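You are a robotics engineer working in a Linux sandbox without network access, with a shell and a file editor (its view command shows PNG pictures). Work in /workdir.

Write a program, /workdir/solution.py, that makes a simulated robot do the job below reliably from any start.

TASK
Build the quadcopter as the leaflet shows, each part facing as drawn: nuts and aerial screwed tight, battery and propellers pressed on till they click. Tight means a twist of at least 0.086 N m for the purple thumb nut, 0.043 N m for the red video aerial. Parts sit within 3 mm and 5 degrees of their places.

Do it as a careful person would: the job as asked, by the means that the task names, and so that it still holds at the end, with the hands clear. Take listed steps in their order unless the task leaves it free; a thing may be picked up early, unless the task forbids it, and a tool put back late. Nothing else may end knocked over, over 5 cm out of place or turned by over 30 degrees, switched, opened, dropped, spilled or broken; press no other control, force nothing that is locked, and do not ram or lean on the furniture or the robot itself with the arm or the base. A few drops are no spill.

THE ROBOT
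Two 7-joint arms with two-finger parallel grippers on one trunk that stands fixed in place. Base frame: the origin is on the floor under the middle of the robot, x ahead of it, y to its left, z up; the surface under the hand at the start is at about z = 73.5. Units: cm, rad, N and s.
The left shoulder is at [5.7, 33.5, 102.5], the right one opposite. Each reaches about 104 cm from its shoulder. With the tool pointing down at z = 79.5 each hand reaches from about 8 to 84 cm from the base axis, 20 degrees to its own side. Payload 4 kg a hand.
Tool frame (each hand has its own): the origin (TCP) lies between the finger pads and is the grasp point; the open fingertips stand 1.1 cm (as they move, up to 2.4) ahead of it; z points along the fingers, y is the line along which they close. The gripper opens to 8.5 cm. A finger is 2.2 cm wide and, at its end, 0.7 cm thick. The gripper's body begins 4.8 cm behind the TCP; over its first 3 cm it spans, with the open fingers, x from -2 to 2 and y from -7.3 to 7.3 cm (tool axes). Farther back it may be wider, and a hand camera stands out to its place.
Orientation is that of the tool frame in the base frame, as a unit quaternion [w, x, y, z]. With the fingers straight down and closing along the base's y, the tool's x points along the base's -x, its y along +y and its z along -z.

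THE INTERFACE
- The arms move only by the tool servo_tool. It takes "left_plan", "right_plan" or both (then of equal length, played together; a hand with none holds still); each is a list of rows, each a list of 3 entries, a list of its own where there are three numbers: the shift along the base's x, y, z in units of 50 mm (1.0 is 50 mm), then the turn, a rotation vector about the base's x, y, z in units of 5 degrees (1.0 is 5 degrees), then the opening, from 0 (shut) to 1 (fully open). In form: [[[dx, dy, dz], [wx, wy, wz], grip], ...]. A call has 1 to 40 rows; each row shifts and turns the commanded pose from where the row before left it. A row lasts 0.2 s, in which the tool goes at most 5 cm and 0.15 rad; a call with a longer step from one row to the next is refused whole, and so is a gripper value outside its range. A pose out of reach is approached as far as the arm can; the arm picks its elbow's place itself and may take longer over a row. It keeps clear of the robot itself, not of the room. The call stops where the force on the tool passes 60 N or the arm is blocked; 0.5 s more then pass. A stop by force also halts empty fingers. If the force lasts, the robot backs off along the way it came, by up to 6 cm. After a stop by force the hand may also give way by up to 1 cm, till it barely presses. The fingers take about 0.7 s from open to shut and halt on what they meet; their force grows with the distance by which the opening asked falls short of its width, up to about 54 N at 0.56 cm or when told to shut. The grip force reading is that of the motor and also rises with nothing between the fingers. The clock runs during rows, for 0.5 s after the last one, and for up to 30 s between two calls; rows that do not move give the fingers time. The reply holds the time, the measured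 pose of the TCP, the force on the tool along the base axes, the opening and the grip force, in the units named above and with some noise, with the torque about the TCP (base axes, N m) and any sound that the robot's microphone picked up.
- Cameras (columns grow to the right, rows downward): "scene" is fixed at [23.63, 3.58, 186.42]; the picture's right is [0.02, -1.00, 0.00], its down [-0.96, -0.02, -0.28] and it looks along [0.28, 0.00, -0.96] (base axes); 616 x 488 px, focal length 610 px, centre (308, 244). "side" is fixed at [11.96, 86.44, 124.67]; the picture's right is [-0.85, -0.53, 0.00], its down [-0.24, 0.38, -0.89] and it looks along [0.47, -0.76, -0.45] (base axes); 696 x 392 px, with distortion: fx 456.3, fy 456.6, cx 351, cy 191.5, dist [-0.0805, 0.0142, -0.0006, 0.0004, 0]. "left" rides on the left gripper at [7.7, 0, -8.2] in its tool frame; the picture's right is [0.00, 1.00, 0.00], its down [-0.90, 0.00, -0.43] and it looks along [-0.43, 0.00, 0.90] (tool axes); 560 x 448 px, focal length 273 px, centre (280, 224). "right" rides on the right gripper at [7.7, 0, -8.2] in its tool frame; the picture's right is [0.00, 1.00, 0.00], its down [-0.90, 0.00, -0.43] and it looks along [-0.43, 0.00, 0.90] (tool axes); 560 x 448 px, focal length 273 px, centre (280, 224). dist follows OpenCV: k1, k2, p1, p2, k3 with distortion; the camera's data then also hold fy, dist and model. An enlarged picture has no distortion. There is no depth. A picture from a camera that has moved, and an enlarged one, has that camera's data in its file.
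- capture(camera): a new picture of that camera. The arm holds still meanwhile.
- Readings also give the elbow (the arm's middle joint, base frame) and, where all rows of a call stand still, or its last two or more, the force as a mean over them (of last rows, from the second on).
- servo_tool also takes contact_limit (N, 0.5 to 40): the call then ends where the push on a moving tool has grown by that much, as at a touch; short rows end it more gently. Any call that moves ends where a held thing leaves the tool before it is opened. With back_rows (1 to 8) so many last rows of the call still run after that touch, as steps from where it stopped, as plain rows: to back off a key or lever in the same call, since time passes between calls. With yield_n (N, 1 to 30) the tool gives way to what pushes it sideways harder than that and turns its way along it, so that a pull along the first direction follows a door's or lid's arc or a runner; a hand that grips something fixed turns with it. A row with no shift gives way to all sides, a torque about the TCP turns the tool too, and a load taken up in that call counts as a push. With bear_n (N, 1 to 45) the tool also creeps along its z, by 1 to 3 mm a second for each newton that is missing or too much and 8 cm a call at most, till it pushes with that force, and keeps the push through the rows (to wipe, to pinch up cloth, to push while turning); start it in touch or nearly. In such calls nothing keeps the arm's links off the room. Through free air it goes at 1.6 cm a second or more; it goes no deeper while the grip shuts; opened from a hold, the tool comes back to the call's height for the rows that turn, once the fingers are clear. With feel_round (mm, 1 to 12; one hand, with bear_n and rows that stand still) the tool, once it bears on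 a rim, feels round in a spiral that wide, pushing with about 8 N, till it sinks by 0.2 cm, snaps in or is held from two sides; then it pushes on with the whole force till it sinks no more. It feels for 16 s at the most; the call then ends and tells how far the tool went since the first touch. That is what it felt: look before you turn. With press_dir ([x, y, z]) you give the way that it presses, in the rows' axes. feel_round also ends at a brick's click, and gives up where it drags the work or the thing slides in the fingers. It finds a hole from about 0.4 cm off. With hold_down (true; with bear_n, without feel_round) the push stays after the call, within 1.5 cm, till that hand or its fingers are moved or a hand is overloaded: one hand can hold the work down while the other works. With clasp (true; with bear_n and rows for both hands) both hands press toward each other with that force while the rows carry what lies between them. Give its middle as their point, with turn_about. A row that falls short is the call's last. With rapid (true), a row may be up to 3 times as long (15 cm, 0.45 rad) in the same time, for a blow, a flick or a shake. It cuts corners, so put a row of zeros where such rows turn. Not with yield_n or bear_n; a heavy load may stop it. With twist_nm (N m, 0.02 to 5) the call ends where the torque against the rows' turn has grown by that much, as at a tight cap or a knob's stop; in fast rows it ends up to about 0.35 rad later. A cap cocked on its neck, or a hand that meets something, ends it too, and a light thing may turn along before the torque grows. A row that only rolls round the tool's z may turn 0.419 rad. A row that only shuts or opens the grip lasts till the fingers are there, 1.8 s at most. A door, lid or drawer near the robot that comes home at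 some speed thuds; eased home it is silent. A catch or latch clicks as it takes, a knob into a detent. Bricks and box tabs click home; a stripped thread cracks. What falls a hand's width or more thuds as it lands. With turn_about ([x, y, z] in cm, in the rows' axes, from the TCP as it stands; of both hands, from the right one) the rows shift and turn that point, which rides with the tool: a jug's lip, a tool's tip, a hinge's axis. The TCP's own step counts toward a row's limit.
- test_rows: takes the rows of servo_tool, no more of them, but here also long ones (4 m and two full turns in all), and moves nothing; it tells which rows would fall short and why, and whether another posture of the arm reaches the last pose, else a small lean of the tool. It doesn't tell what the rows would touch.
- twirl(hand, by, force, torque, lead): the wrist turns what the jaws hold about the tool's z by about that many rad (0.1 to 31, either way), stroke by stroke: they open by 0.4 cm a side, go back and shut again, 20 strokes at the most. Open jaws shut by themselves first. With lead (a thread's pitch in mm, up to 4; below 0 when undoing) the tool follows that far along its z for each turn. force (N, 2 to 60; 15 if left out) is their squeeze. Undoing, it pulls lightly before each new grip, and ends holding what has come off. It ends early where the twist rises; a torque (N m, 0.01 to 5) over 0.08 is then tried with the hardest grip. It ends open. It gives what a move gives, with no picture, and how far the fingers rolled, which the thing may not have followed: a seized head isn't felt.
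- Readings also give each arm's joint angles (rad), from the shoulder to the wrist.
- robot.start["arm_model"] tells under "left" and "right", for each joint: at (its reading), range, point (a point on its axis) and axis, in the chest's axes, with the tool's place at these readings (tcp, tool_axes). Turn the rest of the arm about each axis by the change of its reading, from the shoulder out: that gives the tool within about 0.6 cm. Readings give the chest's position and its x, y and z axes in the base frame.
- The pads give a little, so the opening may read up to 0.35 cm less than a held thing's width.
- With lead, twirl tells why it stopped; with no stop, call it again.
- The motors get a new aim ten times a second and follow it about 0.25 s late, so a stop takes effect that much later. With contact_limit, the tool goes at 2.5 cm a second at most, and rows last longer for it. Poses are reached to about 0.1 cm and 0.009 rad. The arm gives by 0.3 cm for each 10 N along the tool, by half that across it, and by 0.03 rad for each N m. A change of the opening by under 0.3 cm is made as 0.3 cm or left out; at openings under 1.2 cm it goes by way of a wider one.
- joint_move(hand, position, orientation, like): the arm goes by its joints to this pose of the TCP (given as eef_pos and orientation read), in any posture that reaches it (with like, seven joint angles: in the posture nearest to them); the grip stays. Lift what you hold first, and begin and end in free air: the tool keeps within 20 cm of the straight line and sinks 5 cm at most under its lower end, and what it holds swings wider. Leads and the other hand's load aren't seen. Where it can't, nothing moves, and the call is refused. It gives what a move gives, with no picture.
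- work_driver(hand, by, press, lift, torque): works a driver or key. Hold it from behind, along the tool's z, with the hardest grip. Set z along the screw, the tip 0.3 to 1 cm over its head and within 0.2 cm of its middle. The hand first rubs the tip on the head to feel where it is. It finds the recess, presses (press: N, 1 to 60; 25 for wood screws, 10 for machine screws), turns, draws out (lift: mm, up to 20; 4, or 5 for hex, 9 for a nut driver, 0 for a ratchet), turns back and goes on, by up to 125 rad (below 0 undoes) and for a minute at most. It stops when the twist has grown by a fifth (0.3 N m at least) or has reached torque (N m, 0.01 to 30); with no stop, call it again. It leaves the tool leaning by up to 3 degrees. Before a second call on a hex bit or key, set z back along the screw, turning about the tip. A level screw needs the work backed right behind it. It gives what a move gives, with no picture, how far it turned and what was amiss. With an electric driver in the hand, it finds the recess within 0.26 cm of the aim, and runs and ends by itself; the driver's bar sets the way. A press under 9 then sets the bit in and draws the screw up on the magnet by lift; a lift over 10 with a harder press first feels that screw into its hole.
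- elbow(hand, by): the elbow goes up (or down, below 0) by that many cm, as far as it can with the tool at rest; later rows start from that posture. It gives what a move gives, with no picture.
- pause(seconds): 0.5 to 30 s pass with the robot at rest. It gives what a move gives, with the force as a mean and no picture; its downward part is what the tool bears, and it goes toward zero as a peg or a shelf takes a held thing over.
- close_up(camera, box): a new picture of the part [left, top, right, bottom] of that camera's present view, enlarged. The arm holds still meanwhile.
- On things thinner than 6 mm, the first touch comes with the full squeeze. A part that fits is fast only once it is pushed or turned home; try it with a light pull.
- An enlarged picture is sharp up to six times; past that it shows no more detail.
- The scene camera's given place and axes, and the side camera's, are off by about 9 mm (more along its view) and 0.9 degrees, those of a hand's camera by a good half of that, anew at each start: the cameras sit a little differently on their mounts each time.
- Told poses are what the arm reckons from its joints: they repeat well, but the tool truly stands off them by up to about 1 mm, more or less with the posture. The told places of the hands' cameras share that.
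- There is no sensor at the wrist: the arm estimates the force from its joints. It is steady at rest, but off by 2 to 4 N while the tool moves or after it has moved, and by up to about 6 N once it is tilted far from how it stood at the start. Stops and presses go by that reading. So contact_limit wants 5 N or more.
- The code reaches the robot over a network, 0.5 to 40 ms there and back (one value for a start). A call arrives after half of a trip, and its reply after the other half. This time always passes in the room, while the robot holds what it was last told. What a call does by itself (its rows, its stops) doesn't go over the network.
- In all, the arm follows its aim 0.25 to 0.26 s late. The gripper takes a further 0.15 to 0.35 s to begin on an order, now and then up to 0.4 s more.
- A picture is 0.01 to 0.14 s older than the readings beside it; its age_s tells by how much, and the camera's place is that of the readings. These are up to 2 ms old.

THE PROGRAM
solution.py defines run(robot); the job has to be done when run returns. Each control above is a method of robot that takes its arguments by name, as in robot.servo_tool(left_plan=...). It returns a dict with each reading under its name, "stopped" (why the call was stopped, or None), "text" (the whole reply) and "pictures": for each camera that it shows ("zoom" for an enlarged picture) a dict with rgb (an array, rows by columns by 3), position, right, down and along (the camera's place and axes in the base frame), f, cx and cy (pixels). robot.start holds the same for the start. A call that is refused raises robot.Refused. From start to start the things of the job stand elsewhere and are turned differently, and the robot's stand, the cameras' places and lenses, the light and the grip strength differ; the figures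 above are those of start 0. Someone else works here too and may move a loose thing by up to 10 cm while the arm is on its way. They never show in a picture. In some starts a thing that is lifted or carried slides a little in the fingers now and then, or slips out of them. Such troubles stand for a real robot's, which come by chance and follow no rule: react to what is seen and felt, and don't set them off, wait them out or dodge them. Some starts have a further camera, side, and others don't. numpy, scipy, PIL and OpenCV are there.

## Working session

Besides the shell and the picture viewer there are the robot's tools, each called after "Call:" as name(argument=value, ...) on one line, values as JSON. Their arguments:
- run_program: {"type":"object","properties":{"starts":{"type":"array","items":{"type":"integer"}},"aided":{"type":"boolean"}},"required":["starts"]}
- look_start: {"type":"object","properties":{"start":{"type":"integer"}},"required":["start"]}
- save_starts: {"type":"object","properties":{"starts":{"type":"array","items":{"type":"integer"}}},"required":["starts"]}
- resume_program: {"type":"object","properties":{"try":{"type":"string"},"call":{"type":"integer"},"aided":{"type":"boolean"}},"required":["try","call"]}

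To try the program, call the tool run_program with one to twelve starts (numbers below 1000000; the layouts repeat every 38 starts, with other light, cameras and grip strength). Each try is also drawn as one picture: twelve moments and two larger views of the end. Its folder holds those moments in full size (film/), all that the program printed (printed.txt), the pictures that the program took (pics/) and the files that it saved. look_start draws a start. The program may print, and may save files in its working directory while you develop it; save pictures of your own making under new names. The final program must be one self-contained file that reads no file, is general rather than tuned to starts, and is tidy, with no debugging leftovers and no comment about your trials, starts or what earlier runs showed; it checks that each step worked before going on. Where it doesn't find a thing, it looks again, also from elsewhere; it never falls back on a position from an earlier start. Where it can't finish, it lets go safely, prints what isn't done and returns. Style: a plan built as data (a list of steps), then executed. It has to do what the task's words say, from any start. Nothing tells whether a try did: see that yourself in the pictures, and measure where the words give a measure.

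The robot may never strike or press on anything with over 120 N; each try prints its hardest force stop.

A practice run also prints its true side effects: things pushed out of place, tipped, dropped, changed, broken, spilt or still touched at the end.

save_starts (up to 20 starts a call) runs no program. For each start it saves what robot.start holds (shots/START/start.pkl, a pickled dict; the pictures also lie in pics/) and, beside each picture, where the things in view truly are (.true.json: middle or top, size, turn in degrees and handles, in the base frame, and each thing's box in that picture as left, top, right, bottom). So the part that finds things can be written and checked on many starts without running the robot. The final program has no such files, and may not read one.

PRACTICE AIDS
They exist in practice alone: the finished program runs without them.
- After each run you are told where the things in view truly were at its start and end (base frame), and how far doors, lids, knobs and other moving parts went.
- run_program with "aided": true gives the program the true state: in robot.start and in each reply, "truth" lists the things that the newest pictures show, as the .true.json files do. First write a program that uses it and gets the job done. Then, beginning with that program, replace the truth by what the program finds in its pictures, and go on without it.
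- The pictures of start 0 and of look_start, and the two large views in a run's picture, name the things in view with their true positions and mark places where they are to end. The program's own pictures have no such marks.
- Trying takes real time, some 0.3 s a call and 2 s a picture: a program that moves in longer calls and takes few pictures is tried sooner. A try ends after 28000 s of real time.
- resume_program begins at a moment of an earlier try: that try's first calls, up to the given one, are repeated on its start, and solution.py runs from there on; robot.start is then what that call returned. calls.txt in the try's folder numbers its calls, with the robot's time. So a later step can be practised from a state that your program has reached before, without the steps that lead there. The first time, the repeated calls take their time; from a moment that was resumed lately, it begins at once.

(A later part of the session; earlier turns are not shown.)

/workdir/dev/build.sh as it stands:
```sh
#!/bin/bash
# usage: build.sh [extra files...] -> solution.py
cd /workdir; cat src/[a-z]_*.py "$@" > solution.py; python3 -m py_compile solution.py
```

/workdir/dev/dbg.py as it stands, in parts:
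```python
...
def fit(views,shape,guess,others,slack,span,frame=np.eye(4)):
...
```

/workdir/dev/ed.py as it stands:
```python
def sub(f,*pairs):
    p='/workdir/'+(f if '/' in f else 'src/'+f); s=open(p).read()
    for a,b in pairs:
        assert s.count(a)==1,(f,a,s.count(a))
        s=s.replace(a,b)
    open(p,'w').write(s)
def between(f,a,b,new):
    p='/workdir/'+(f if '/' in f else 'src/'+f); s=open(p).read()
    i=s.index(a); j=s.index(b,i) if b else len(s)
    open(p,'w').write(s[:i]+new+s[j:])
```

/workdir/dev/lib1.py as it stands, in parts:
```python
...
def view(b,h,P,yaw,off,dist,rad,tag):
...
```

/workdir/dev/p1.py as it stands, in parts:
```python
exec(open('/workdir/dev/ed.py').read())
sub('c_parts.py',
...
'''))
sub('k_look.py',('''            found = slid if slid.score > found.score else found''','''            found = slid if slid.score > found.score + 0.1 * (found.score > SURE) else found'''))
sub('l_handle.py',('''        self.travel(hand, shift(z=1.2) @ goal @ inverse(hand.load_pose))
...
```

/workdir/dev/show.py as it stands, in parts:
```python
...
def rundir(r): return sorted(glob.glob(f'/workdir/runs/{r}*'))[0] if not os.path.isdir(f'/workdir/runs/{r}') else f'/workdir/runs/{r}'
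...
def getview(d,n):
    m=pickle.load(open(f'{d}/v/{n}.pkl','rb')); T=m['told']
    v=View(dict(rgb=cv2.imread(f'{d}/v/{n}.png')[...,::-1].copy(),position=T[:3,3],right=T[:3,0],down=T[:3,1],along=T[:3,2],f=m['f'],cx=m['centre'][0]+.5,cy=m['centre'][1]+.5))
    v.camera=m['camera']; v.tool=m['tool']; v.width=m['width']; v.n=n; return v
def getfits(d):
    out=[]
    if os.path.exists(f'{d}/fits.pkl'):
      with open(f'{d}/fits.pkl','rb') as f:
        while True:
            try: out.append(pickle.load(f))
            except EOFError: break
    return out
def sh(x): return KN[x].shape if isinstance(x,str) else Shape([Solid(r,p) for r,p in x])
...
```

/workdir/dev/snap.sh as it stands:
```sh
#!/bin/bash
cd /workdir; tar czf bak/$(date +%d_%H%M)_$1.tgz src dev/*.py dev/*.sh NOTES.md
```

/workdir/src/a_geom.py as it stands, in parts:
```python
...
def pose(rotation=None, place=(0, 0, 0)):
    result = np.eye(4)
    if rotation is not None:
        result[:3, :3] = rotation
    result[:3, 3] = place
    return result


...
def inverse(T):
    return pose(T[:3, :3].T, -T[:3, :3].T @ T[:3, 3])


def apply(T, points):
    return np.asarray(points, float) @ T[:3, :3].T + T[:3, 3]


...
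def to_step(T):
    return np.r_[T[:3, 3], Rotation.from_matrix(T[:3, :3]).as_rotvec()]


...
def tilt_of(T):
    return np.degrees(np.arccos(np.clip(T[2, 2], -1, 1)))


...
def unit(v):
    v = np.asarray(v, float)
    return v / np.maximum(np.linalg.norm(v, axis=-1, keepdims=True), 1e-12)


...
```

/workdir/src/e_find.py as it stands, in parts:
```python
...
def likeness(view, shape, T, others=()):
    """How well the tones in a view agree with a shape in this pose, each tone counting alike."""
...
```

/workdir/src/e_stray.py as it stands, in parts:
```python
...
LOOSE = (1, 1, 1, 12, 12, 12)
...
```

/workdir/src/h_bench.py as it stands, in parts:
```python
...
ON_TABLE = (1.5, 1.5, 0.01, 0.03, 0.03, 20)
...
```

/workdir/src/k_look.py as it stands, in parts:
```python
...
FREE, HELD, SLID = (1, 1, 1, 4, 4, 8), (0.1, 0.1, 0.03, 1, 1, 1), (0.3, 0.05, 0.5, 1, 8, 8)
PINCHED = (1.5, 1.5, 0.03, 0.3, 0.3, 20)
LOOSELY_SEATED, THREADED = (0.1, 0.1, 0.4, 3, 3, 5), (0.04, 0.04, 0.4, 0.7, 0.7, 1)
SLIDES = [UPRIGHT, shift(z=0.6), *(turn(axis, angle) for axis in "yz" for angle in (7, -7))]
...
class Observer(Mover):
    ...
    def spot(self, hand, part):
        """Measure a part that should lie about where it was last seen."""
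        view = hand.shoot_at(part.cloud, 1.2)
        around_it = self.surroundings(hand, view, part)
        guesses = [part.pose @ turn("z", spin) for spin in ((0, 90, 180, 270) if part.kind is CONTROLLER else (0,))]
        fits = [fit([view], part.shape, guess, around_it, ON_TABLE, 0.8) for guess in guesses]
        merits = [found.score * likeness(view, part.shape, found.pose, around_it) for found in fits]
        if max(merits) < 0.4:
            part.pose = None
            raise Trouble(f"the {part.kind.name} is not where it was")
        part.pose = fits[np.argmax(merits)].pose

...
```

```bash
cd /workdir; cat dev/dbg.py; cat dev/show.py; cat dev/lg.sh; cat dev/st.py; ls runs/043_start79 | head -30; bash dev/lg.sh runs/043_start79 1205 1275 | cut -c1-200 | head -90
```

```text
# ---- development hooks (never in the final file)
import pickle, time, os, traceback
DBG=dict(n=0,calls=0,fits=[],t0=time.time())
def _r(a,n=2): return np.round(np.asarray(a,float),n).tolist()
LOG=open('log.txt','w',buffering=1)
def log(*a): print(f"[{DBG['calls']}]",*a,file=LOG)
_fit=fit
def fit(views,shape,guess,others,slack,span,frame=np.eye(4)):
    r=_fit(views,shape,guess,others,slack,span,frame)
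    import sys
    fr=sys._getframe(1)
    while fr.f_code.co_name in ('best_fit','<listcomp>'): fr=fr.f_back
    who=fr.f_code.co_name
    if who!='trial':
        name=next((k.name for k,_ in INVENTORY if k.shape is shape),'drone')
        d=inverse(guess)@r.pose; v=views[0]
        log(f"  fit#{v.n} {who} {name} score {r.score:.2f} n{r.seen} d{_r(r.pose[:3,3]-guess[:3,3])} rot{_r(np.degrees(to_step(r.pose@inverse(guess))[3:]),1)}")
        with open('fits.pkl','ab') as f: pickle.dump(dict(n=v.n,who=who,name=name,guess=guess,pose=r.pose,slack=slack,span=span,
            shape=name if name!='drone' else [(s.rings,s.paint) for s in shape.solids],
            others=[(next((k.name for k,_ in INVENTORY if k.shape is sh),None) or [(s.rings,s.paint) for s in sh.solids],T) for sh,T in others]),f)
    return r
_shoot=Hand.shoot
def shoot(self,*a):
    v=_shoot(self,*a); DBG['calls']+=1; v.n=DBG['calls']; os.makedirs('v',exist_ok=True)
    cv2.imwrite(f'v/{v.n}.png',v.rgb[...,::-1])
    pickle.dump(dict(told=v.told,camera=v.camera,f=v.f,centre=v.centre,tool=v.tool,width=self.width,hand=self.name),open(f'v/{v.n}.pkl','wb'))
    return v
Hand.shoot=shoot
_send=Hand.send
def send(self,control,**k):
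    r=_send(self,control,**k); DBG['calls']+=1
    rows=k.get(self.name+'_plan'); opts={a:b for a,b in k.items() if not a.endswith('_plan')}
    extra=[l for l in r['text'].split('\n') if not l.startswith(('left_','right_','time','chest','left joints','right joints'))]
    if not hasattr(self,'cmd') or r['stopped'] or not rows or set(opts)-{'contact_limit'}: self.cmd=np.array(self.reading('eef_pos'),float)
    else: self.cmd=self.cmd+5*np.sum([x[0] for x in rows],0)
    log(f"{self.name[0]} {control if not rows else len(rows)} {opts or ''} t{r['time']:.0f} p{_r(self.tool[:3,3])} e{_r(self.reading('eef_pos')-self.cmd)} w{self.width} F{self.reading('contact_force')}{' T'+str(self.reading('wrist_torque')[2]) if 'bear_n' in k else ''}".replace(', ',','),*extra)
    return r
Hand.send=send
def _trace(cls,name):
    f=getattr(cls,name)
    def g(self,*a,**k):
        log('>',name,*[x.name if hasattr(x,'name') else x.kind.name+str(_r(x.middle,1) if x.pose is not None else None) if isinstance(x,Part) else f"{x.part.kind.name}{_r(x.part.middle,1)} {x.hand.name} lean{lean_of(x.part.pose@x.hold):.0f}/{lean_of(x.goal@x.hold):.0f} open{x.opening:.1f} cost{x.cost:.2f}" if isinstance(x,Transfer) else _r(x) if isinstance(x,float) else '' for x in a],f"real {time.time()-DBG['t0']:.0f}")
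        r=f(self,*a,**k)
        if isinstance(r,(bool,float,np.floating,np.bool_)): log('<',name,round(float(r),3))
        if name=='measure': log('< seated',self.step.name,_r(r[:3,3]),'tilt',_r(tilt_of(r),1),'yaw',_r(yaw_of(r),1))
        if name in ('survey','review'): log('WORLD',*[f"{p.kind.name}{_r([*p.middle[:2],yaw_of(p.pose)],1) if p.pose is not None else None}" for p in self.bench.parts if p.base is None])
        return r
    setattr(cls,name,g)
for n in ('survey','review','calibrate','take','set_down','let_go','move_aside','prepare_site','lower','mount','mend','examine','rake','drag_drone'):
    if hasattr(Builder,n): _trace(Builder,n)
for n in ('line_up','settle','screw','tighten','press','measure'): _trace(Mounting,n)
_trace(Hand,'calibrate')
def save_state(b,tag):
    st=dict(calls=DBG['calls'],site=b.site,table=b.bench.table,parts=[(p.placed,p.base is not None) for p in b.bench.parts],built={k:b.bench.parts.index(p) for k,p in b.bench.built.items()},
        hands=[dict(correction=h.correction,bias=h.bias,parked=h.parked,opening=h.opening) for h in b.hands])
    st['start']={k:b.hands[0].robot.start[k] for k in ('arm_model','pictures','chest position')}
    pickle.dump(st,open(f'state_{DBG["calls"]}.pkl','wb')); log('STATE',tag)
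def load_state(b,st):
    b.site=st['site']; b.bench.table=st['table']; b.bench.floor=floor_around(st['table']),UPRIGHT; DBG['calls']=st['calls']
    for p,(T,on) in zip(b.bench.parts,st['parts']): p.placed=T; p.base=b.bench.base if on else None
    b.bench.built={k:b.bench.parts[i] for k,i in st['built'].items()}
    b.bench.remodel()
    for h,d in zip(b.hands,st['hands']): h.__dict__.update(d)
class Proxy:
    def __init__(s,robot,extra): s.r=robot; s.start={**robot.start,**extra}
    def __getattr__(s,k): return getattr(s.r,k)
def resumed(robot,path):
    st=pickle.load(open(path,'rb')); st['calls']+=1
    b=Builder(Proxy(robot,{**robot.pause(seconds=0.5),**st['start']})); load_state(b,st); return b
def report(t):
    log('TROUBLE',t)
    if not isinstance(t,Trouble): log(traceback.format_exc()); print('BUG',DBG['calls'],repr(t)[:80])
    elif not QUIET: print(DBG['calls'],str(t)[:50])
QUIET=True
def _saving(name):
    f=getattr(Builder,name)
    def g(self,*a):
        r=f(self,*a); save_state(self,name+' '+(a[0].name if a else '')); return r
    setattr(Builder,name,g)
for n in ('survey','prepare_site','mount','review'): _saving(n)
_review=Builder.review
def review(self):
    robot=self.hands[0].robot
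    if 'truth' in robot.start:
        self.stand_clear()
        r=robot.capture(camera='scene'); DBG['calls']+=1
        os.makedirs('v',exist_ok=True); cv2.imwrite(f"v/scene{DBG['calls']}.png",r['pictures']['scene']['rgb'][...,::-1])
        old=DBG.get('truth',robot.start['truth']); DBG['truth']=r['truth']
        for t in r['truth']:
            if not any(o['name']==t['name'] and np.linalg.norm(np.subtract(o['centre'],t['centre']))<0.3 for o in old) and (t['tilt']>3 or t['foot_top_z'][0]<73.7 or np.linalg.norm(np.subtract(t['centre'][:2],self.bench.base.pose[:2,3]))>14):
                log('TRUTH',t['name'],t['centre'],'yaw',t['yaw'],'tilt',t['tilt'],'foot',t['foot_top_z'][0])
    return _review(self)
Builder.review=review
"""show.py RUN n1 n2 ... : overlay of the fits on pictures n (append 'r' for raw)"""
import os
exec(open('/workdir/dev/lib.py').read())
KN={k.name:k for k,_ in INVENTORY}
def rundir(r): return sorted(glob.glob(f'/workdir/runs/{r}*'))[0] if not os.path.isdir(f'/workdir/runs/{r}') else f'/workdir/runs/{r}'
import os
def getview(d,n):
    m=pickle.load(open(f'{d}/v/{n}.pkl','rb')); T=m['told']
    v=View(dict(rgb=cv2.imread(f'{d}/v/{n}.png')[...,::-1].copy(),position=T[:3,3],right=T[:3,0],down=T[:3,1],along=T[:3,2],f=m['f'],cx=m['centre'][0]+.5,cy=m['centre'][1]+.5))
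    v.camera=m['camera']; v.tool=m['tool']; v.width=m['width']; v.n=n; return v
def getfits(d):
    out=[]
    if os.path.exists(f'{d}/fits.pkl'):
      with open(f'{d}/fits.pkl','rb') as f:
        while True:
            try: out.append(pickle.load(f))
            except EOFError: break
    return out
def sh(x): return KN[x].shape if isinstance(x,str) else Shape([Solid(r,p) for r,p in x])
if __name__=='__main__':
    d=rundir(sys.argv[1]); F=getfits(d); ims=[]
    for a in sys.argv[2:]:
        n=int(a.rstrip('r')); v=getview(d,n); im=cv2.resize((255*(v.rgb/255.)**0.8).astype(np.uint8),None,fx=1,fy=1)
        if not a.endswith('r'):
            last={f['name']:f for f in F if f['n']==n}
            for f in last.values(): im=draw(v,sh(f['shape']),f['pose'],[(sh(s),T) for s,T in f['others']],im=im)
        ims.append(im)
    montage(ims,'/workdir/dev/m.png',min(3,len(ims)) if len(ims)!=4 else 2,None,sys.argv[2:])
#!/bin/bash
# lg.sh RUN from to [width]: log lines between two call numbers
awk -v a=$2 -v b=$3 '{n=substr($1,2)+0} n>=a && n<=b' /workdir/runs/$1/log.txt | sed 's/; the commanded pose is now the measured one//; s/contact_limit/cl/; s/ real [0-9]*//; s/, /,/g; s/-0\.0\([],]\)/0\1/g; s/0\.0\([],]\)/0\1/g' | cut -c1-${4:-170}
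exec(open('/workdir/dev/lib.py').read())
class R: pass
def builder(path):
    st=pickle.load(open(path,'rb')); r=R(); r.start={**pickle.load(open('/workdir/shots/0/start.pkl','rb')),**st['start']}
    b=Builder(r)
    b.site=st['site']; b.bench.table=st['table']; b.bench.floor=floor_around(st['table']),UPRIGHT
    for p,(T,on) in zip(b.bench.parts,st['parts']): p.placed=T; p.base=b.bench.base if on else None
    b.bench.built={k:b.bench.parts[i] for k,i in st['built'].items()}
    b.bench.remodel()
    for h,d in zip(b.hands,st['hands']): h.__dict__.update(d)
    return b
calls.txt
film
film.png
fits.pkl
log.txt
pics
printed.txt
solution.py
state_1265.pkl
state_1320.pkl
state_1376.pkl
state_1431.pkl
state_1476.pkl
state_1531.pkl
state_1586.pkl
state_1631.pkl
state_1686.pkl
vawk: fatal: cannot open file `/workdir/runs/runs/043_start79/log.txt' for reading: No such file or directory
```

```bash
cd /workdir; bash dev/lg.sh 043_start79 1195 1335 150 | grep -v "fit#" | head -70; python3 dev/show.py 043 1254 1256 1258 1260 1262 1264 2>&1 | tail -3
```

```text
[1195] l 40  t2367 p[45.89,11.0,87.77] e[0.16,0.21,-0.05] w8.51 F[1.7,1.3,-0.6]
[1196] l 1  t2368 p[45.9,11.03,87.79] e[0.17,0.24,-0.03] w8.51 F[1.2,1.3,-0.8]
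[1198] l 13  t2371 p[49.67,7.59,87.78] e[0.24,0.18,-0.03] w8.51 F[1.3,0.3,-0.6]
[1200] l 13  t2374 p[53.94,10.08,87.82] e[0.21,0.13,0.01] w8.51 F[-0.3,0.2,0.1]
[1202] l 13  t2377 p[53.05,15.06,87.85] e[0.16,0.1,0.08] w8.51 F[0.9,1.1,-1.2]
[1204] l 13  t2380 p[48.2,16.07,87.75] e[0.2,0.2,0.06] w8.51 F[2.9,0.5,-2.2]
[1205] < examine 1.0
[1205] > move_aside yellow propeller[49.9,12.0,75.2]
[1205] > take yellow propeller[49.9,12.0,75.2] right lean35/56 open3.0 cost4.35
[1206] l 31  t2401 p[38.07,54.07,105.41] e[0.27,0.27,-0.03] w8.51 F[0.6,-0.9,-0.2]
[1207] r 24  t2407 p[48.86,7.84,82.14] e[0,0,0] w3.95 F[-2.4,-1.3,2.2]
[1209] r 2  t2408 p[48.89,9.16,80.52] e[0,0.01,0.04] w2.96 F[-3.9,-1.3,4.6]
[1210] r 2 {'cl': 8} t2410 p[49.28,10.58,78.45] e[0.02,0.05,0.06] w2.96 F[-2.1,-2.2,4.1]
[1211] r 1  t2411 p[49.27,10.58,78.43] e[0.01,0.05,0.04] w0.11 F[-3.1,-1.7,3.9]
[1212] r 1  t2412 p[49.27,10.58,78.43] e[0.01,0.05,0.04] w3.0 F[-3.1,-1.8,3.9]
[1213] r 2  t2413 p[48.49,7.74,82.51] e[-0.03,0.02,0.03] w3.0 F[-2.4,0.8,1.8]
[1213] TROUBLE the fingers did not get hold of the yellow propeller
[1213] > let_go left
[1213] > let_go right
[1214] r 5  t2415 p[48.53,7.73,91.58] e[0.01,0.01,0.11] w3.0 F[-0.6,0.4,2.7]
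[1215] r 21  t2420 p[37.94,-54.08,105.37] e[-0.06,-0.06,-0.01] w3.0 F[0.7,-0.6,1.4]
[1215] > review
[1216] l 2  t2420 p[38.12,54.06,111.99] e[0.32,0.26,-0.03] w8.51 F[1.8,-1.6,-2.0]
[1217] l joint_move {'hand': 'left','position': [45,32,112.0],'orientation': [0,0,1,0],'like': [-0.2,0.5,-0.8,1.3,0.3,1.4,2.5]} t2424 p[45.05,32.03,11
[1218] l 39  t2432 p[54.96,56.16,111.91] e[-0.04,0.16,-0.09] w8.51 F[1.6,-1.9,-1.0]
[1221] l 10  t2435 p[55.01,29.91,112.0] e[-0.03,0.07,-0.09] w8.51 F[1.7,1.5,-0.9]
[1224] l 27  t2440 p[54.99,5.01,111.97] e[-0.04,0.08,-0.12] w8.51 F[0.8,2.3,-2.9]
[1227] l 10  t2443 p[54.95,29.98,112.03] e[-0.1,0.06,-0.09] w8.51 F[1.0,-1.0,-1.3]
[1230] l 11  t2446 p[38.05,54.05,105.48] e[-0.05,0.11,-0.11] w8.51 F[0.3,-0.8,0.3]
[1231] r 2  t2447 p[37.97,-54.12,111.98] e[-0.03,-0.1,-0.02] w3.0 F[-0.4,-0.2,1.5]
[1232] r joint_move {'hand': 'right','position': [45,-32,112.0],'orientation': [0,0,1,0],'like': [-0.2,0.5,-0.8,1.3,0.3,1.4,2.5]} t2450 p[44.95,-31.96
[1233] r 39  t2459 p[55.12,-56.11,112.05] e[0.12,-0.11,0.05] w8.51 F[-0.6,-0.1,1.9]
[1236] r 10  t2461 p[54.98,-29.99,111.97] e[0.1,-0.1,0.02] w8.51 F[-0.1,-1.1,3.1]
[1239] r 27  t2467 p[55.05,-5.01,111.92] e[0.14,-0.11,-0.05] w8.51 F[-1.6,-1.1,-0.9]
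[1242] r 10  t2470 p[55.02,-30.04,112.03] e[0.16,-0.14,-0.03] w8.51 F[-0.2,-0.5,0.8]
[1244] > examine yellow propeller[62.0,-15.1,74.6]
[1245] r 32  t2479 p[59.8,-19.13,86.86] e[-0.01,-0.16,0.07] w8.51 F[-1.9,0.5,0.7]
[1247] r 13  t2482 p[65.13,-18.43,86.78] e[0,-0.22,0.08] w8.51 F[-3.2,-1.9,0.7]
[1249] r 13  t2486 p[66.16,-13.19,86.73] e[-0.01,-0.13,0.05] w8.51 F[-0.6,-0.8,2.3]
[1251] r 13  t2489 p[61.88,-10.57,86.75] e[0.13,-0.16,0.04] w8.51 F[0.4,1.3,1.2]
[1253] r 13  t2492 p[57.61,-13.74,86.76] e[0.07,-0.14,0.04] w8.51 F[-2.0,-2.3,1.4]
[1254] < examine 0.0
[1254] > examine yellow propeller[53.9,15.2,76.8]
[1255] r 16  t2503 p[37.97,-53.98,105.47] e[0.05,-0.12,0.01] w8.51 F[-0.8,-0.6,3.1]
[1256] l 15  t2508 p[49.81,13.78,89.31] e[0.08,0.14,-0.05] w8.51 F[2.0,-1.2,-2.0]
[1258] l 13  t2511 p[53.84,10.79,89.18] e[0.08,0.15,-0.11] w8.51 F[-0.3,-0.2,-2.3]
[1260] l 13  t2514 p[58.02,13.64,89.3] e[0.14,0.14,-0.04] w8.51 F[0.6,-0.1,-0.6]
[1262] l 13  t2518 p[56.69,18.4,89.24] e[0.15,0.05,-0.04] w8.51 F[2.4,0,-2.0]
[1264] l 13  t2521 p[51.58,18.94,89.27] e[0.05,0.04,0] w8.51 F[2.4,0.3,-0.6]
[1265] < examine 1.0
[1265] WORLD leaflet[89.5,-13.5,-0.4] bottom plate[52.6,-5.8,0] yellow propeller[55.3,14.4,-33.6] blue propeller[65.9,-29.2,7.3] stand[71.1,22.1,-0.3]
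[1265] STATE review 
[1265] > mount rear left propeller
[1265] > move_aside yellow propeller[55.3,14.4,74.1]
[1265] > take yellow propeller[55.3,14.4,74.1] right lean52/59 open2.9 cost6.52
[1266] l 32  t2536 p[38.08,54.06,105.46] e[0.13,0.09,-0.04] w8.51 F[0.4,0,-1.7]
[1267] r 30  t2544 p[46.51,10.95,81.97] e[0.07,-0.06,0.07] w3.91 F[-2.9,-1.2,0.9]
[1268] TROUBLE the yellow propeller is not where it was
[1268] > let_go left
[1268] > let_go right
[1269] r 5  t2545 p[46.44,10.87,91.5] e[0.06,-0.1,0.07] w3.91 F[-1.2,-1.6,1.8]
[1270] r 25  t2551 p[37.92,-54.0,105.52] e[-0.02,-0.09,0.09] w3.91 F[-1.1,-1.7,2.5]
[1270] > review
[1271] l 2  t2552 p[38.08,54.1,111.97] e[0.13,0.13,-0.06] w8.51 F[0,-0.3,-3.1]
[1272] l joint_move {'hand': 'left','position': [45,32,112.0],'orientation': [0,0,1,0],'like': [-0.2,0.5,-0.8,1.3,0.3,1.4,2.5]} t2555 p[45.09,32.08,11
[1273] l 39  t2563 p[54.91,56.11,111.99] e[-0.09,0.11,-0.01] w8.51 F[1.0,1.2,-1.0]
[1276] l 10  t2565 p[54.96,29.99,112.0] e[-0.13,0.1,-0.01] w8.51 F[1.7,1.9,-0.1]
[1279] l 27  t2571 p[54.97,5.05,111.88] e[-0.16,0.15,-0.12] w8.51 F[0.6,1.9,0.3]
[1282] l 10  t2574 p[54.97,30.01,111.99] e[-0.18,0.16,-0.13] w8.51 F[0.7,-0.9,-0.1]
[1285] l 11  t2577 p[38.05,53.98,105.58] e[-0.13,0.14,-0.06] w8.51 F[0.8,-0.5,-1.7]
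    m=pickle.load(open(f'{d}/v/{n}.pkl','rb')); T=m['told']
                  ~~~~^^^^^^^^^^^^^^^^^^^^^^^
FileNotFoundError: [Errno 2] No such file or directory: '/workdir/runs/043_start79/v/1256.pkl'
```

```bash
cd /workdir; python3 dev/show.py 043 1257 1259 1261 1263 1265 1268 2>&1 | tail -3; bash dev/lg.sh 043_start79 1254 1268 150 | grep "fit#" | head -40
```

```text
[1254]   fit#1246 pin_down yellow propeller score 0.05 n2131 d[-0.03,0.16,0.36] rot[-1.2,4.3,1.5]
[1254]   fit#1246 pin_down yellow propeller score 0.04 n2148 d[0.04,0.11,0.03] rot[-1.0,3.5,1.4]
[1254]   fit#1246 pin_down yellow propeller score 0.06 n1812 d[0.26,0.45,0.36] rot[2.1,2.2,0.1]
[1254]   fit#1246 pin_down yellow propeller score 0.05 n1924 d[0.24,-0.03,-0.03] rot[5.7,3.3,-0.2]
[1265]   fit#1257 pin_down yellow propeller score 0.88 n2628 d[0.11,0,0.17] rot[-1.8,3.2,-0.2]
[1265]   fit#1257 pin_down yellow propeller score 0.91 n2779 d[-0.06,0.02,-0.23] rot[-1.8,3.2,-0.2]
[1265]   fit#1257 pin_down yellow propeller score 0.11 n2821 d[0.03,-0.04,-0.13] rot[-1.9,2.4,-0.1]
[1265]   fit#1257 pin_down yellow propeller score 0.10 n2654 d[-0.31,-0.13,-0.66] rot[-1.8,1.9,-0.1]
[1265]   fit#1257 pin_down yellow propeller score 0.91 n2773 d[0.23,0.12,-0.18] rot[-3.8,6.0,-1.1]
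[1265]   fit#1257 pin_down yellow propeller score 0.88 n2643 d[-0.24,0,-0.43] rot[-19.2,7.4,5.2]
[1265]   fit#1257 pin_down yellow propeller score 0.91 n2794 d[-0.28,-0.06,-0.98] rot[-15.8,1.3,8.1]
[1265]   fit#1257 pin_down yellow propeller score 0.88 n2631 d[-0.4,0.34,0.71] rot[20.2,3.5,-8.4]
[1265]   fit#1257 pin_down yellow propeller score 0.91 n2784 d[-0.13,-0.38,-0.95] rot[5.0,-16.4,-1.2]
[1265]   fit#1257 pin_down yellow propeller score 0.87 n2625 d[-0.2,-0.22,-0.22] rot[-0.2,-2.9,-1.4]
[1268]   fit#1268 spot yellow propeller score 0.48 n800 d[-0.73,-0.26,0] rot[0,0,0.2]
```

View /workdir/dev/m.png

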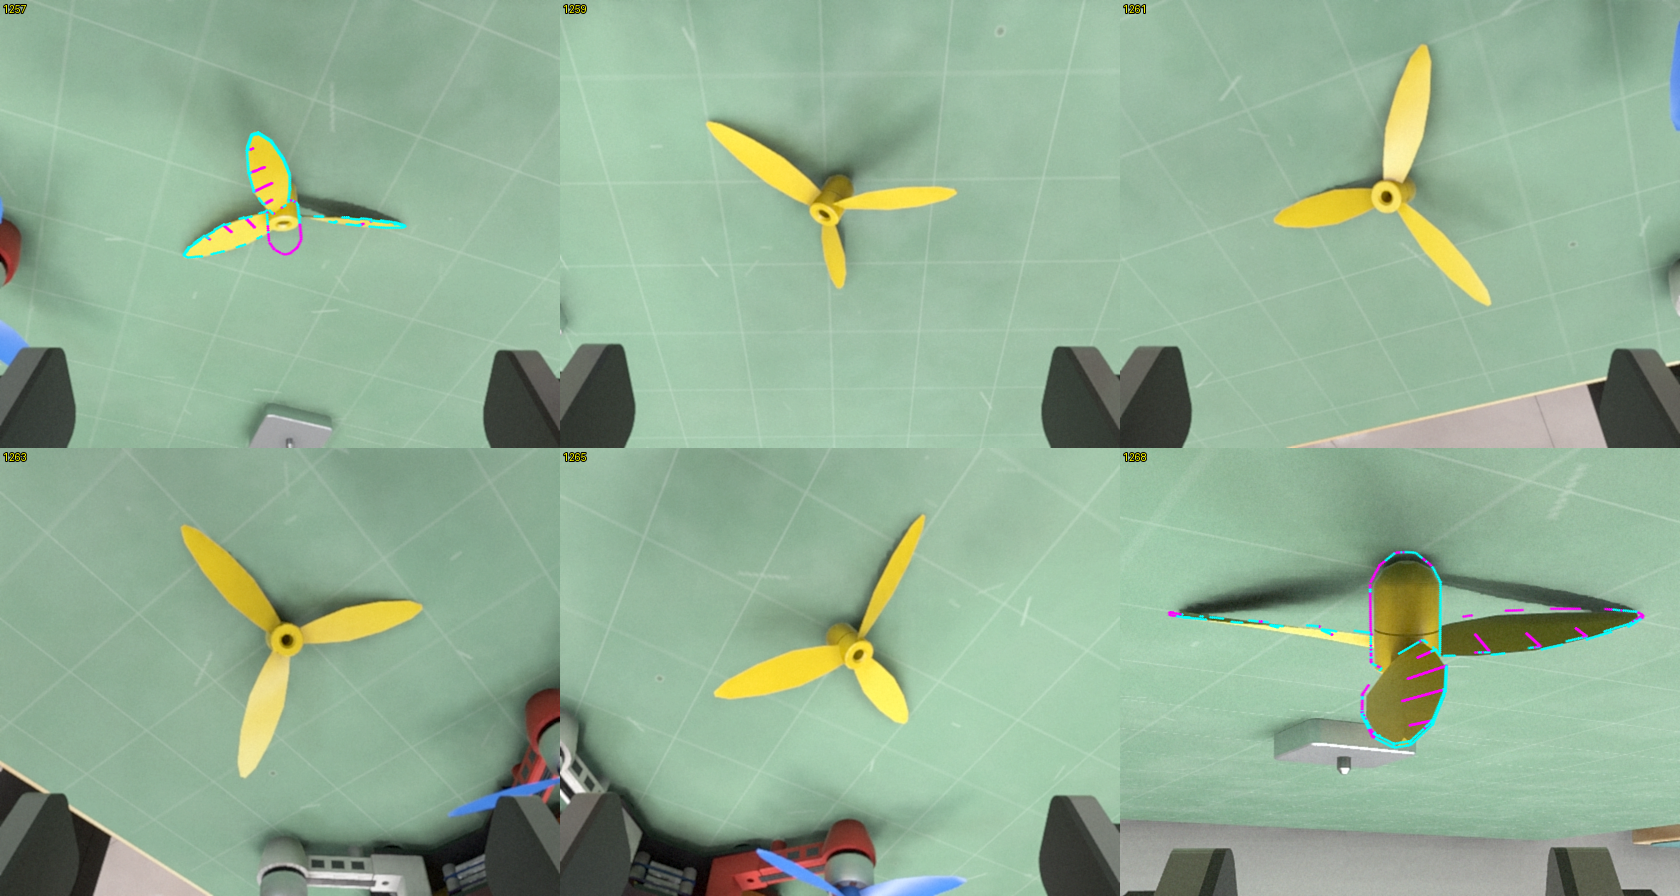

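```bash
cd /workdir; cat > dev/t10.py <<'E'
import sys; sys.argv=['x']
__name__='x'
exec(open('/workdir/dev/show.py').read())
d=rundir('043'); F=getfits(d)
f=[f for f in F if f['n']==1268][-1]; v=getview(d,1268); S=sh(f['shape']); O=[(sh(s),T) for s,T in f['others']]
print('guess low',apply(f['guess'],S.points)[:,2].min(),'tilt',tilt_of(f['guess']),'eye',v.eye)
for slack in (ON_TABLE,(1.5,1.5,0.2,2,2,20),LOOSE):
    r=fit([v],S,f['guess'],O,slack,0.8)
    print(slack,round(r.score,2),round(likeness(v,S,r.pose,O),2),np.round(r.pose[:3,3]-f['guess'][:3,3],2),np.round(np.degrees(to_step(r.pose@inverse(f['guess']))[3:]),1),'low',apply(r.pose,S.points)[:,2].min())
vs=[getview(d,n) for n in (1257,1259,1261,1263,1265)]
for k in vs:
    r=fit([k],S,f['guess'],[],LOOSE,0.8); print(k.n,round(r.score,2),np.round(r.pose[:3,3]-f['guess'][:3,3],2))
for g in [x for x in F if x['n']==1257]:
    print(np.round(g['pose'][:3,3],2),round(tilt_of(g['pose']),1),round(np.mean([likeness(k,S,g['pose'],[]) for k in vs]),2),round(apply(g['pose'],S.points)[:,2].min(),2))
E
python3 dev/t10.py
```

```text
guess low 73.39637779804579 tilt 150.63193596230934 eye [36.80721893  5.67424567 80.79354804]
(1.5, 1.5, 0.01, 0.03, 0.03, 20) 0.48 0.74 [-0.73 -0.26 -0.  ] [-0.  -0.   0.2] low 73.39327889849685
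(1.5, 1.5, 0.2, 2, 2, 20) 0.68 0.83 [ 0.01  0.2  -0.21] [-0.2  0.2  0.4] low 73.19084236624215
(1, 1, 1, 12, 12, 12) 0.67 0.84 [ 0.11  0.26 -0.24] [-0.2  0.3  0.4] low 73.16430935482701
1257 0.81 [ 0.01 -0.01  0.  ]
1259 0.88 [-0.02  0.03 -0.01]
1261 0.94 [ 0.04 -0.02  0.07]
1263 0.99 [0.04 0.06 0.08]
1265 0.91 [ 0. -0. -0.]
[54.24 15.35 74.81] 29.4 0.95 73.43
[54.54 15.52 75.42] 150.6 0.99 73.39
[54.57 15.53 75.53] 151.2 0.18 72.13
[53.85 15.12 73.99] 28.3 0.21 71.25
[54.54 15.52 75.42] 150.6 0.99 73.39
[54.24 15.35 74.81] 29.4 0.95 73.44
[54.54 15.52 75.42] 150.6 0.99 73.4
[54.24 15.35 74.81] 29.4 0.95 73.43
[54.54 15.52 75.42] 150.6 0.99 73.4
[54.24 15.35 74.81] 29.4 0.95 73.43
```

```bash
cd /workdir; cat > dev/t11.py <<'E'
import sys; sys.argv=['x']
__name__='x'
exec(open('/workdir/dev/show.py').read())
for d in sorted(glob.glob('/workdir/runs/03[5789]_*')+glob.glob('/workdir/runs/04*')):
    if not os.path.exists(d+'/fits.pkl'): continue
    seen=set()
    for f in getfits(d):
        if f['who']!='spot' or f['n'] in seen or not os.path.exists(f"{d}/v/{f['n']}.pkl"): continue
        seen.add(f['n'])
        m=pickle.load(open(f"{d}/v/{f['n']}.pkl",'rb')); S=sh(f['shape'])
        e=unit(m['camera'][:3,3]-apply(f['guess'],S.middle))[2]
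        if e>0.5: continue
        v=getview(d,f['n']); O=[(sh(s),T) for s,T in f['others']]; out=[]
        for slack in (ON_TABLE,(0.5,0.5,0.1,0.5,0.5,20)):
            r=fit([v],S,f['guess'],O,slack,0.8); out.append(f"{r.score:.2f}*{likeness(v,S,r.pose,O):.2f} {np.round(apply(r.pose,S.middle)-apply(f['guess'],S.middle),2).tolist()}")
        print(d[-11:],f['n'],f['name'][:8],f'e{e:.2f} t{tilt_of(f["guess"]):.0f}',*out)
E
timeout 550 python3 dev/t11.py | awk 'NR<=70'
```

```text
035_start39 499 aerial e0.27 t0 0.91*0.91 [-0.02, -0.01, -0.02] 0.90*0.91 [0.03, 0.01, -0.03]
035_start42 353 aerial e0.26 t0 0.90*0.92 [0.11, 0.36, -0.01] 0.92*0.93 [0.06, 0.13, -0.08]
035_start46 370 aerial e0.45 t87 0.87*0.89 [0.09, 0.11, -0.0] 0.90*0.87 [0.08, 0.1, 0.01]
035_start48 480 aerial e0.28 t0 0.91*0.91 [-0.06, -0.19, -0.02] 0.91*0.93 [-0.09, -0.11, -0.05]
035_start53 540 aerial e0.26 t0 0.97*0.89 [-0.11, 0.17, -0.01] 0.92*0.89 [0.02, 0.05, -0.06]
035_start55 558 aerial e0.26 t0 0.91*0.89 [-0.05, -0.14, -0.01] 0.92*0.90 [-0.05, -0.12, -0.02]
035_start58 473 aerial e0.45 t87 0.84*0.87 [-0.1, -0.24, -0.01] 0.89*0.88 [-0.06, -0.1, -0.06]
035_start58 520 aerial e0.45 t88 0.85*0.88 [0.18, -0.04, -0.01] 0.87*0.91 [0.23, 0.15, -0.1]
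035_start62 407 aerial e0.45 t87 0.86*0.89 [-0.1, 0.16, -0.01] 0.91*0.91 [-0.16, 0.0, -0.09]
035_start63 481 aerial e0.43 t88 0.89*0.91 [-0.09, 0.02, -0.0] 0.89*0.92 [-0.12, -0.05, -0.04]
035_start64 97 aerial e0.28 t0 0.76*0.89 [0.3, -0.37, -0.0] 0.84*0.91 [0.13, -0.08, -0.14]
035_start65 451 aerial e0.49 t87 0.94*0.90 [0.14, -0.15, -0.0] 0.95*0.89 [0.09, -0.14, -0.02]
37_start103 492 red arm e0.34 t0 0.90*0.74 [0.02, -0.02, 0.0] 0.90*0.74 [-0.0, -0.04, 0.01]
037_start77 355 red arm e0.43 t0 0.95*0.80 [-0.06, -0.14, 0.02] 0.95*0.80 [-0.11, -0.11, 0.05]
037_start77 660 white ar e0.37 t0 0.96*0.66 [-0.0, 0.01, 0.01] 0.97*0.66 [-0.02, 0.01, 0.02]
037_start77 857 aerial e0.23 t0 0.97*0.91 [-0.14, -0.14, -0.01] 0.92*0.92 [-0.02, -0.07, -0.04]
037_start77 974 aerial e0.22 t0 0.93*0.91 [-0.11, -0.15, -0.01] 0.90*0.91 [-0.05, -0.11, -0.03]
037_start77 1550 blue pro e0.45 t151 0.60*0.83 [-0.07, 0.06, -0.0] 0.64*0.87 [0.18, -0.1, -0.14]
037_start79 459 white ar e0.28 t0 0.90*0.67 [0.01, -0.06, 0.02] 0.90*0.68 [0.04, -0.01, 0.04]
037_start79 985 aerial e0.27 t0 0.97*0.89 [-0.06, -0.17, -0.01] 0.94*0.90 [-0.01, -0.12, -0.03]
037_start80 183 camera e0.41 t89 0.95*0.70 [-0.0, 0.04, 0.0] 0.96*0.70 [0.0, -0.03, 0.04]
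037_start80 368 white ar e0.26 t0 0.94*0.83 [-0.02, 0.02, -0.01] 0.94*0.83 [0.0, 0.02, -0.02]
037_start80 648 aerial e0.27 t0 0.80*0.89 [0.08, 0.28, -0.0] 0.86*0.92 [-0.0, 0.01, -0.11]
037_start82 859 aerial e0.47 t87 0.92*0.88 [-0.02, 0.05, 0.0] 0.92*0.88 [-0.02, 0.05, 0.0]
037_start84 444 thumb nu e0.49 t90 0.81*0.73 [0.07, 0.05, -0.01] 0.81*0.74 [0.22, 0.05, -0.09]
037_start84 484 aerial e0.47 t87 0.89*0.91 [0.02, 0.01, -0.0] 0.91*0.91 [-0.02, -0.02, -0.03]
037_start84 664 yellow p e0.45 t53 0.93*1.00 [-0.04, -0.02, 0.0] 0.93*1.00 [-0.01, -0.02, 0.03]
037_start86 165 driver b e0.45 t180 0.93*0.90 [-0.06, -0.15, -0.0] 0.94*0.91 [-0.1, -0.1, -0.04]
037_start93 208 driver b e0.44 t180 0.99*0.97 [-0.02, -0.07, 0.01] 0.99*0.98 [-0.06, -0.13, 0.06]
037_start93 232 driver b e0.38 t90 0.92*0.75 [0.26, 0.05, -0.01] 0.99*0.76 [0.34, 0.2, -0.1]
037_start93 709 aerial e0.27 t0 0.87*0.90 [0.04, -0.52, 0.01] 0.92*0.92 [0.03, -0.19, -0.11]
037_start95 291 camera e0.47 t90 1.00*0.86 [-0.1, 0.02, 0.0] 1.00*0.86 [-0.09, 0.03, 0.0]
037_start95 343 camera e0.49 t89 0.98*0.91 [-0.05, 0.05, -0.01] 0.99*0.92 [-0.03, 0.0, -0.04]
037_start96 463 aerial e0.42 t87 0.83*0.82 [0.02, 0.1, -0.01] 0.85*0.84 [0.04, 0.16, -0.03]
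037_start96 517 aerial e0.43 t87 0.86*0.85 [0.02, 0.04, 0.0] 0.87*0.84 [0.01, -0.04, 0.04]
037_start96 620 aerial e0.43 t87 0.93*0.92 [-0.08, 0.07, 0.0] 0.86*0.88 [0.14, 0.02, 0.1]
042_start93 808 aerial e0.42 t88 0.87*0.92 [0.08, -0.18, 0.0] 0.89*0.92 [0.06, -0.11, 0.04]
043_start79 1183 yellow p e0.39 t151 0.93*0.99 [0.09, 0.03, 0.0] 0.94*0.99 [0.1, 0.04, 0.03]
043_start79 1268 yellow p e0.31 t151 0.48*0.74 [-0.72, -0.26, -0.0] 0.69*0.83 [-0.04, 0.18, -0.19]
043_start79 1323 yellow p e0.31 t151 0.50*0.77 [-0.78, -0.29, -0.0] 0.69*0.81 [-0.09, 0.14, -0.2]
043_start79 1379 yellow p e0.30 t151 0.49*0.76 [-0.77, -0.29, -0.0] 0.66*0.84 [-0.09, 0.16, -0.2]
043_start79 1434 yellow p e0.31 t151 0.50*0.73 [-0.71, -0.25, -0.0] 0.67*0.81 [-0.07, 0.16, -0.19]
043_start79 1479 yellow p e0.28 t151 0.46*0.74 [-0.73, -0.27, -0.0] 0.65*0.81 [-0.05, 0.15, -0.19]
043_start79 1534 yellow p e0.31 t151 0.46*0.74 [-0.81, -0.31, -0.0] 0.66*0.80 [-0.08, 0.15, -0.21]
043_start79 1589 yellow p e0.30 t151 0.45*0.75 [-0.83, -0.35, -0.0] 0.68*0.84 [-0.03, 0.16, -0.22]
043_start79 1634 yellow p e0.27 t151 0.46*0.74 [-0.75, -0.26, -0.0] 0.68*0.84 [-0.02, 0.19, -0.18]
043_start79 1689 yellow p e0.31 t151 0.47*0.74 [-0.77, -0.3, -0.0] 0.64*0.82 [-0.11, 0.12, -0.2]
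```

```bash
cd /workdir; python3 - <<'E'
exec(open('/workdir/dev/ed.py').read())
sub('k_look.py',
('PINCHED = (1.5, 1.5, 0.03, 0.3, 0.3, 20)\n','PINCHED, ASKEW = (1.5, 1.5, 0.03, 0.3, 0.3, 20), (0.5, 0.5, 0.1, 0.5, 0.5, 20)\n'),
('''        fits = [fit([view], part.shape, guess, around_it, ON_TABLE, 0.8) for guess in guesses]
''','''        height_shows = tilt_of(part.pose) > 5 and unit(view.eye - part.middle)[2] < 0.41
        fits = [fit([view], part.shape, guess, around_it, ASKEW if height_shows else ON_TABLE, 0.8) for guess in guesses]
'''))
E
bash dev/build.sh dev/dbg.py; bash dev/snap.sh ctx8a; python3 -m pyflakes solution.py 2>&1 | head; awk 'length>130' src/*.py | wc -l; df -h /workdir | tail -1; du -sh runs
```

```text
python3.13: No module named pyflakes
1
/dev/vda        252G   19G   63G  24% /
18G	runs
```

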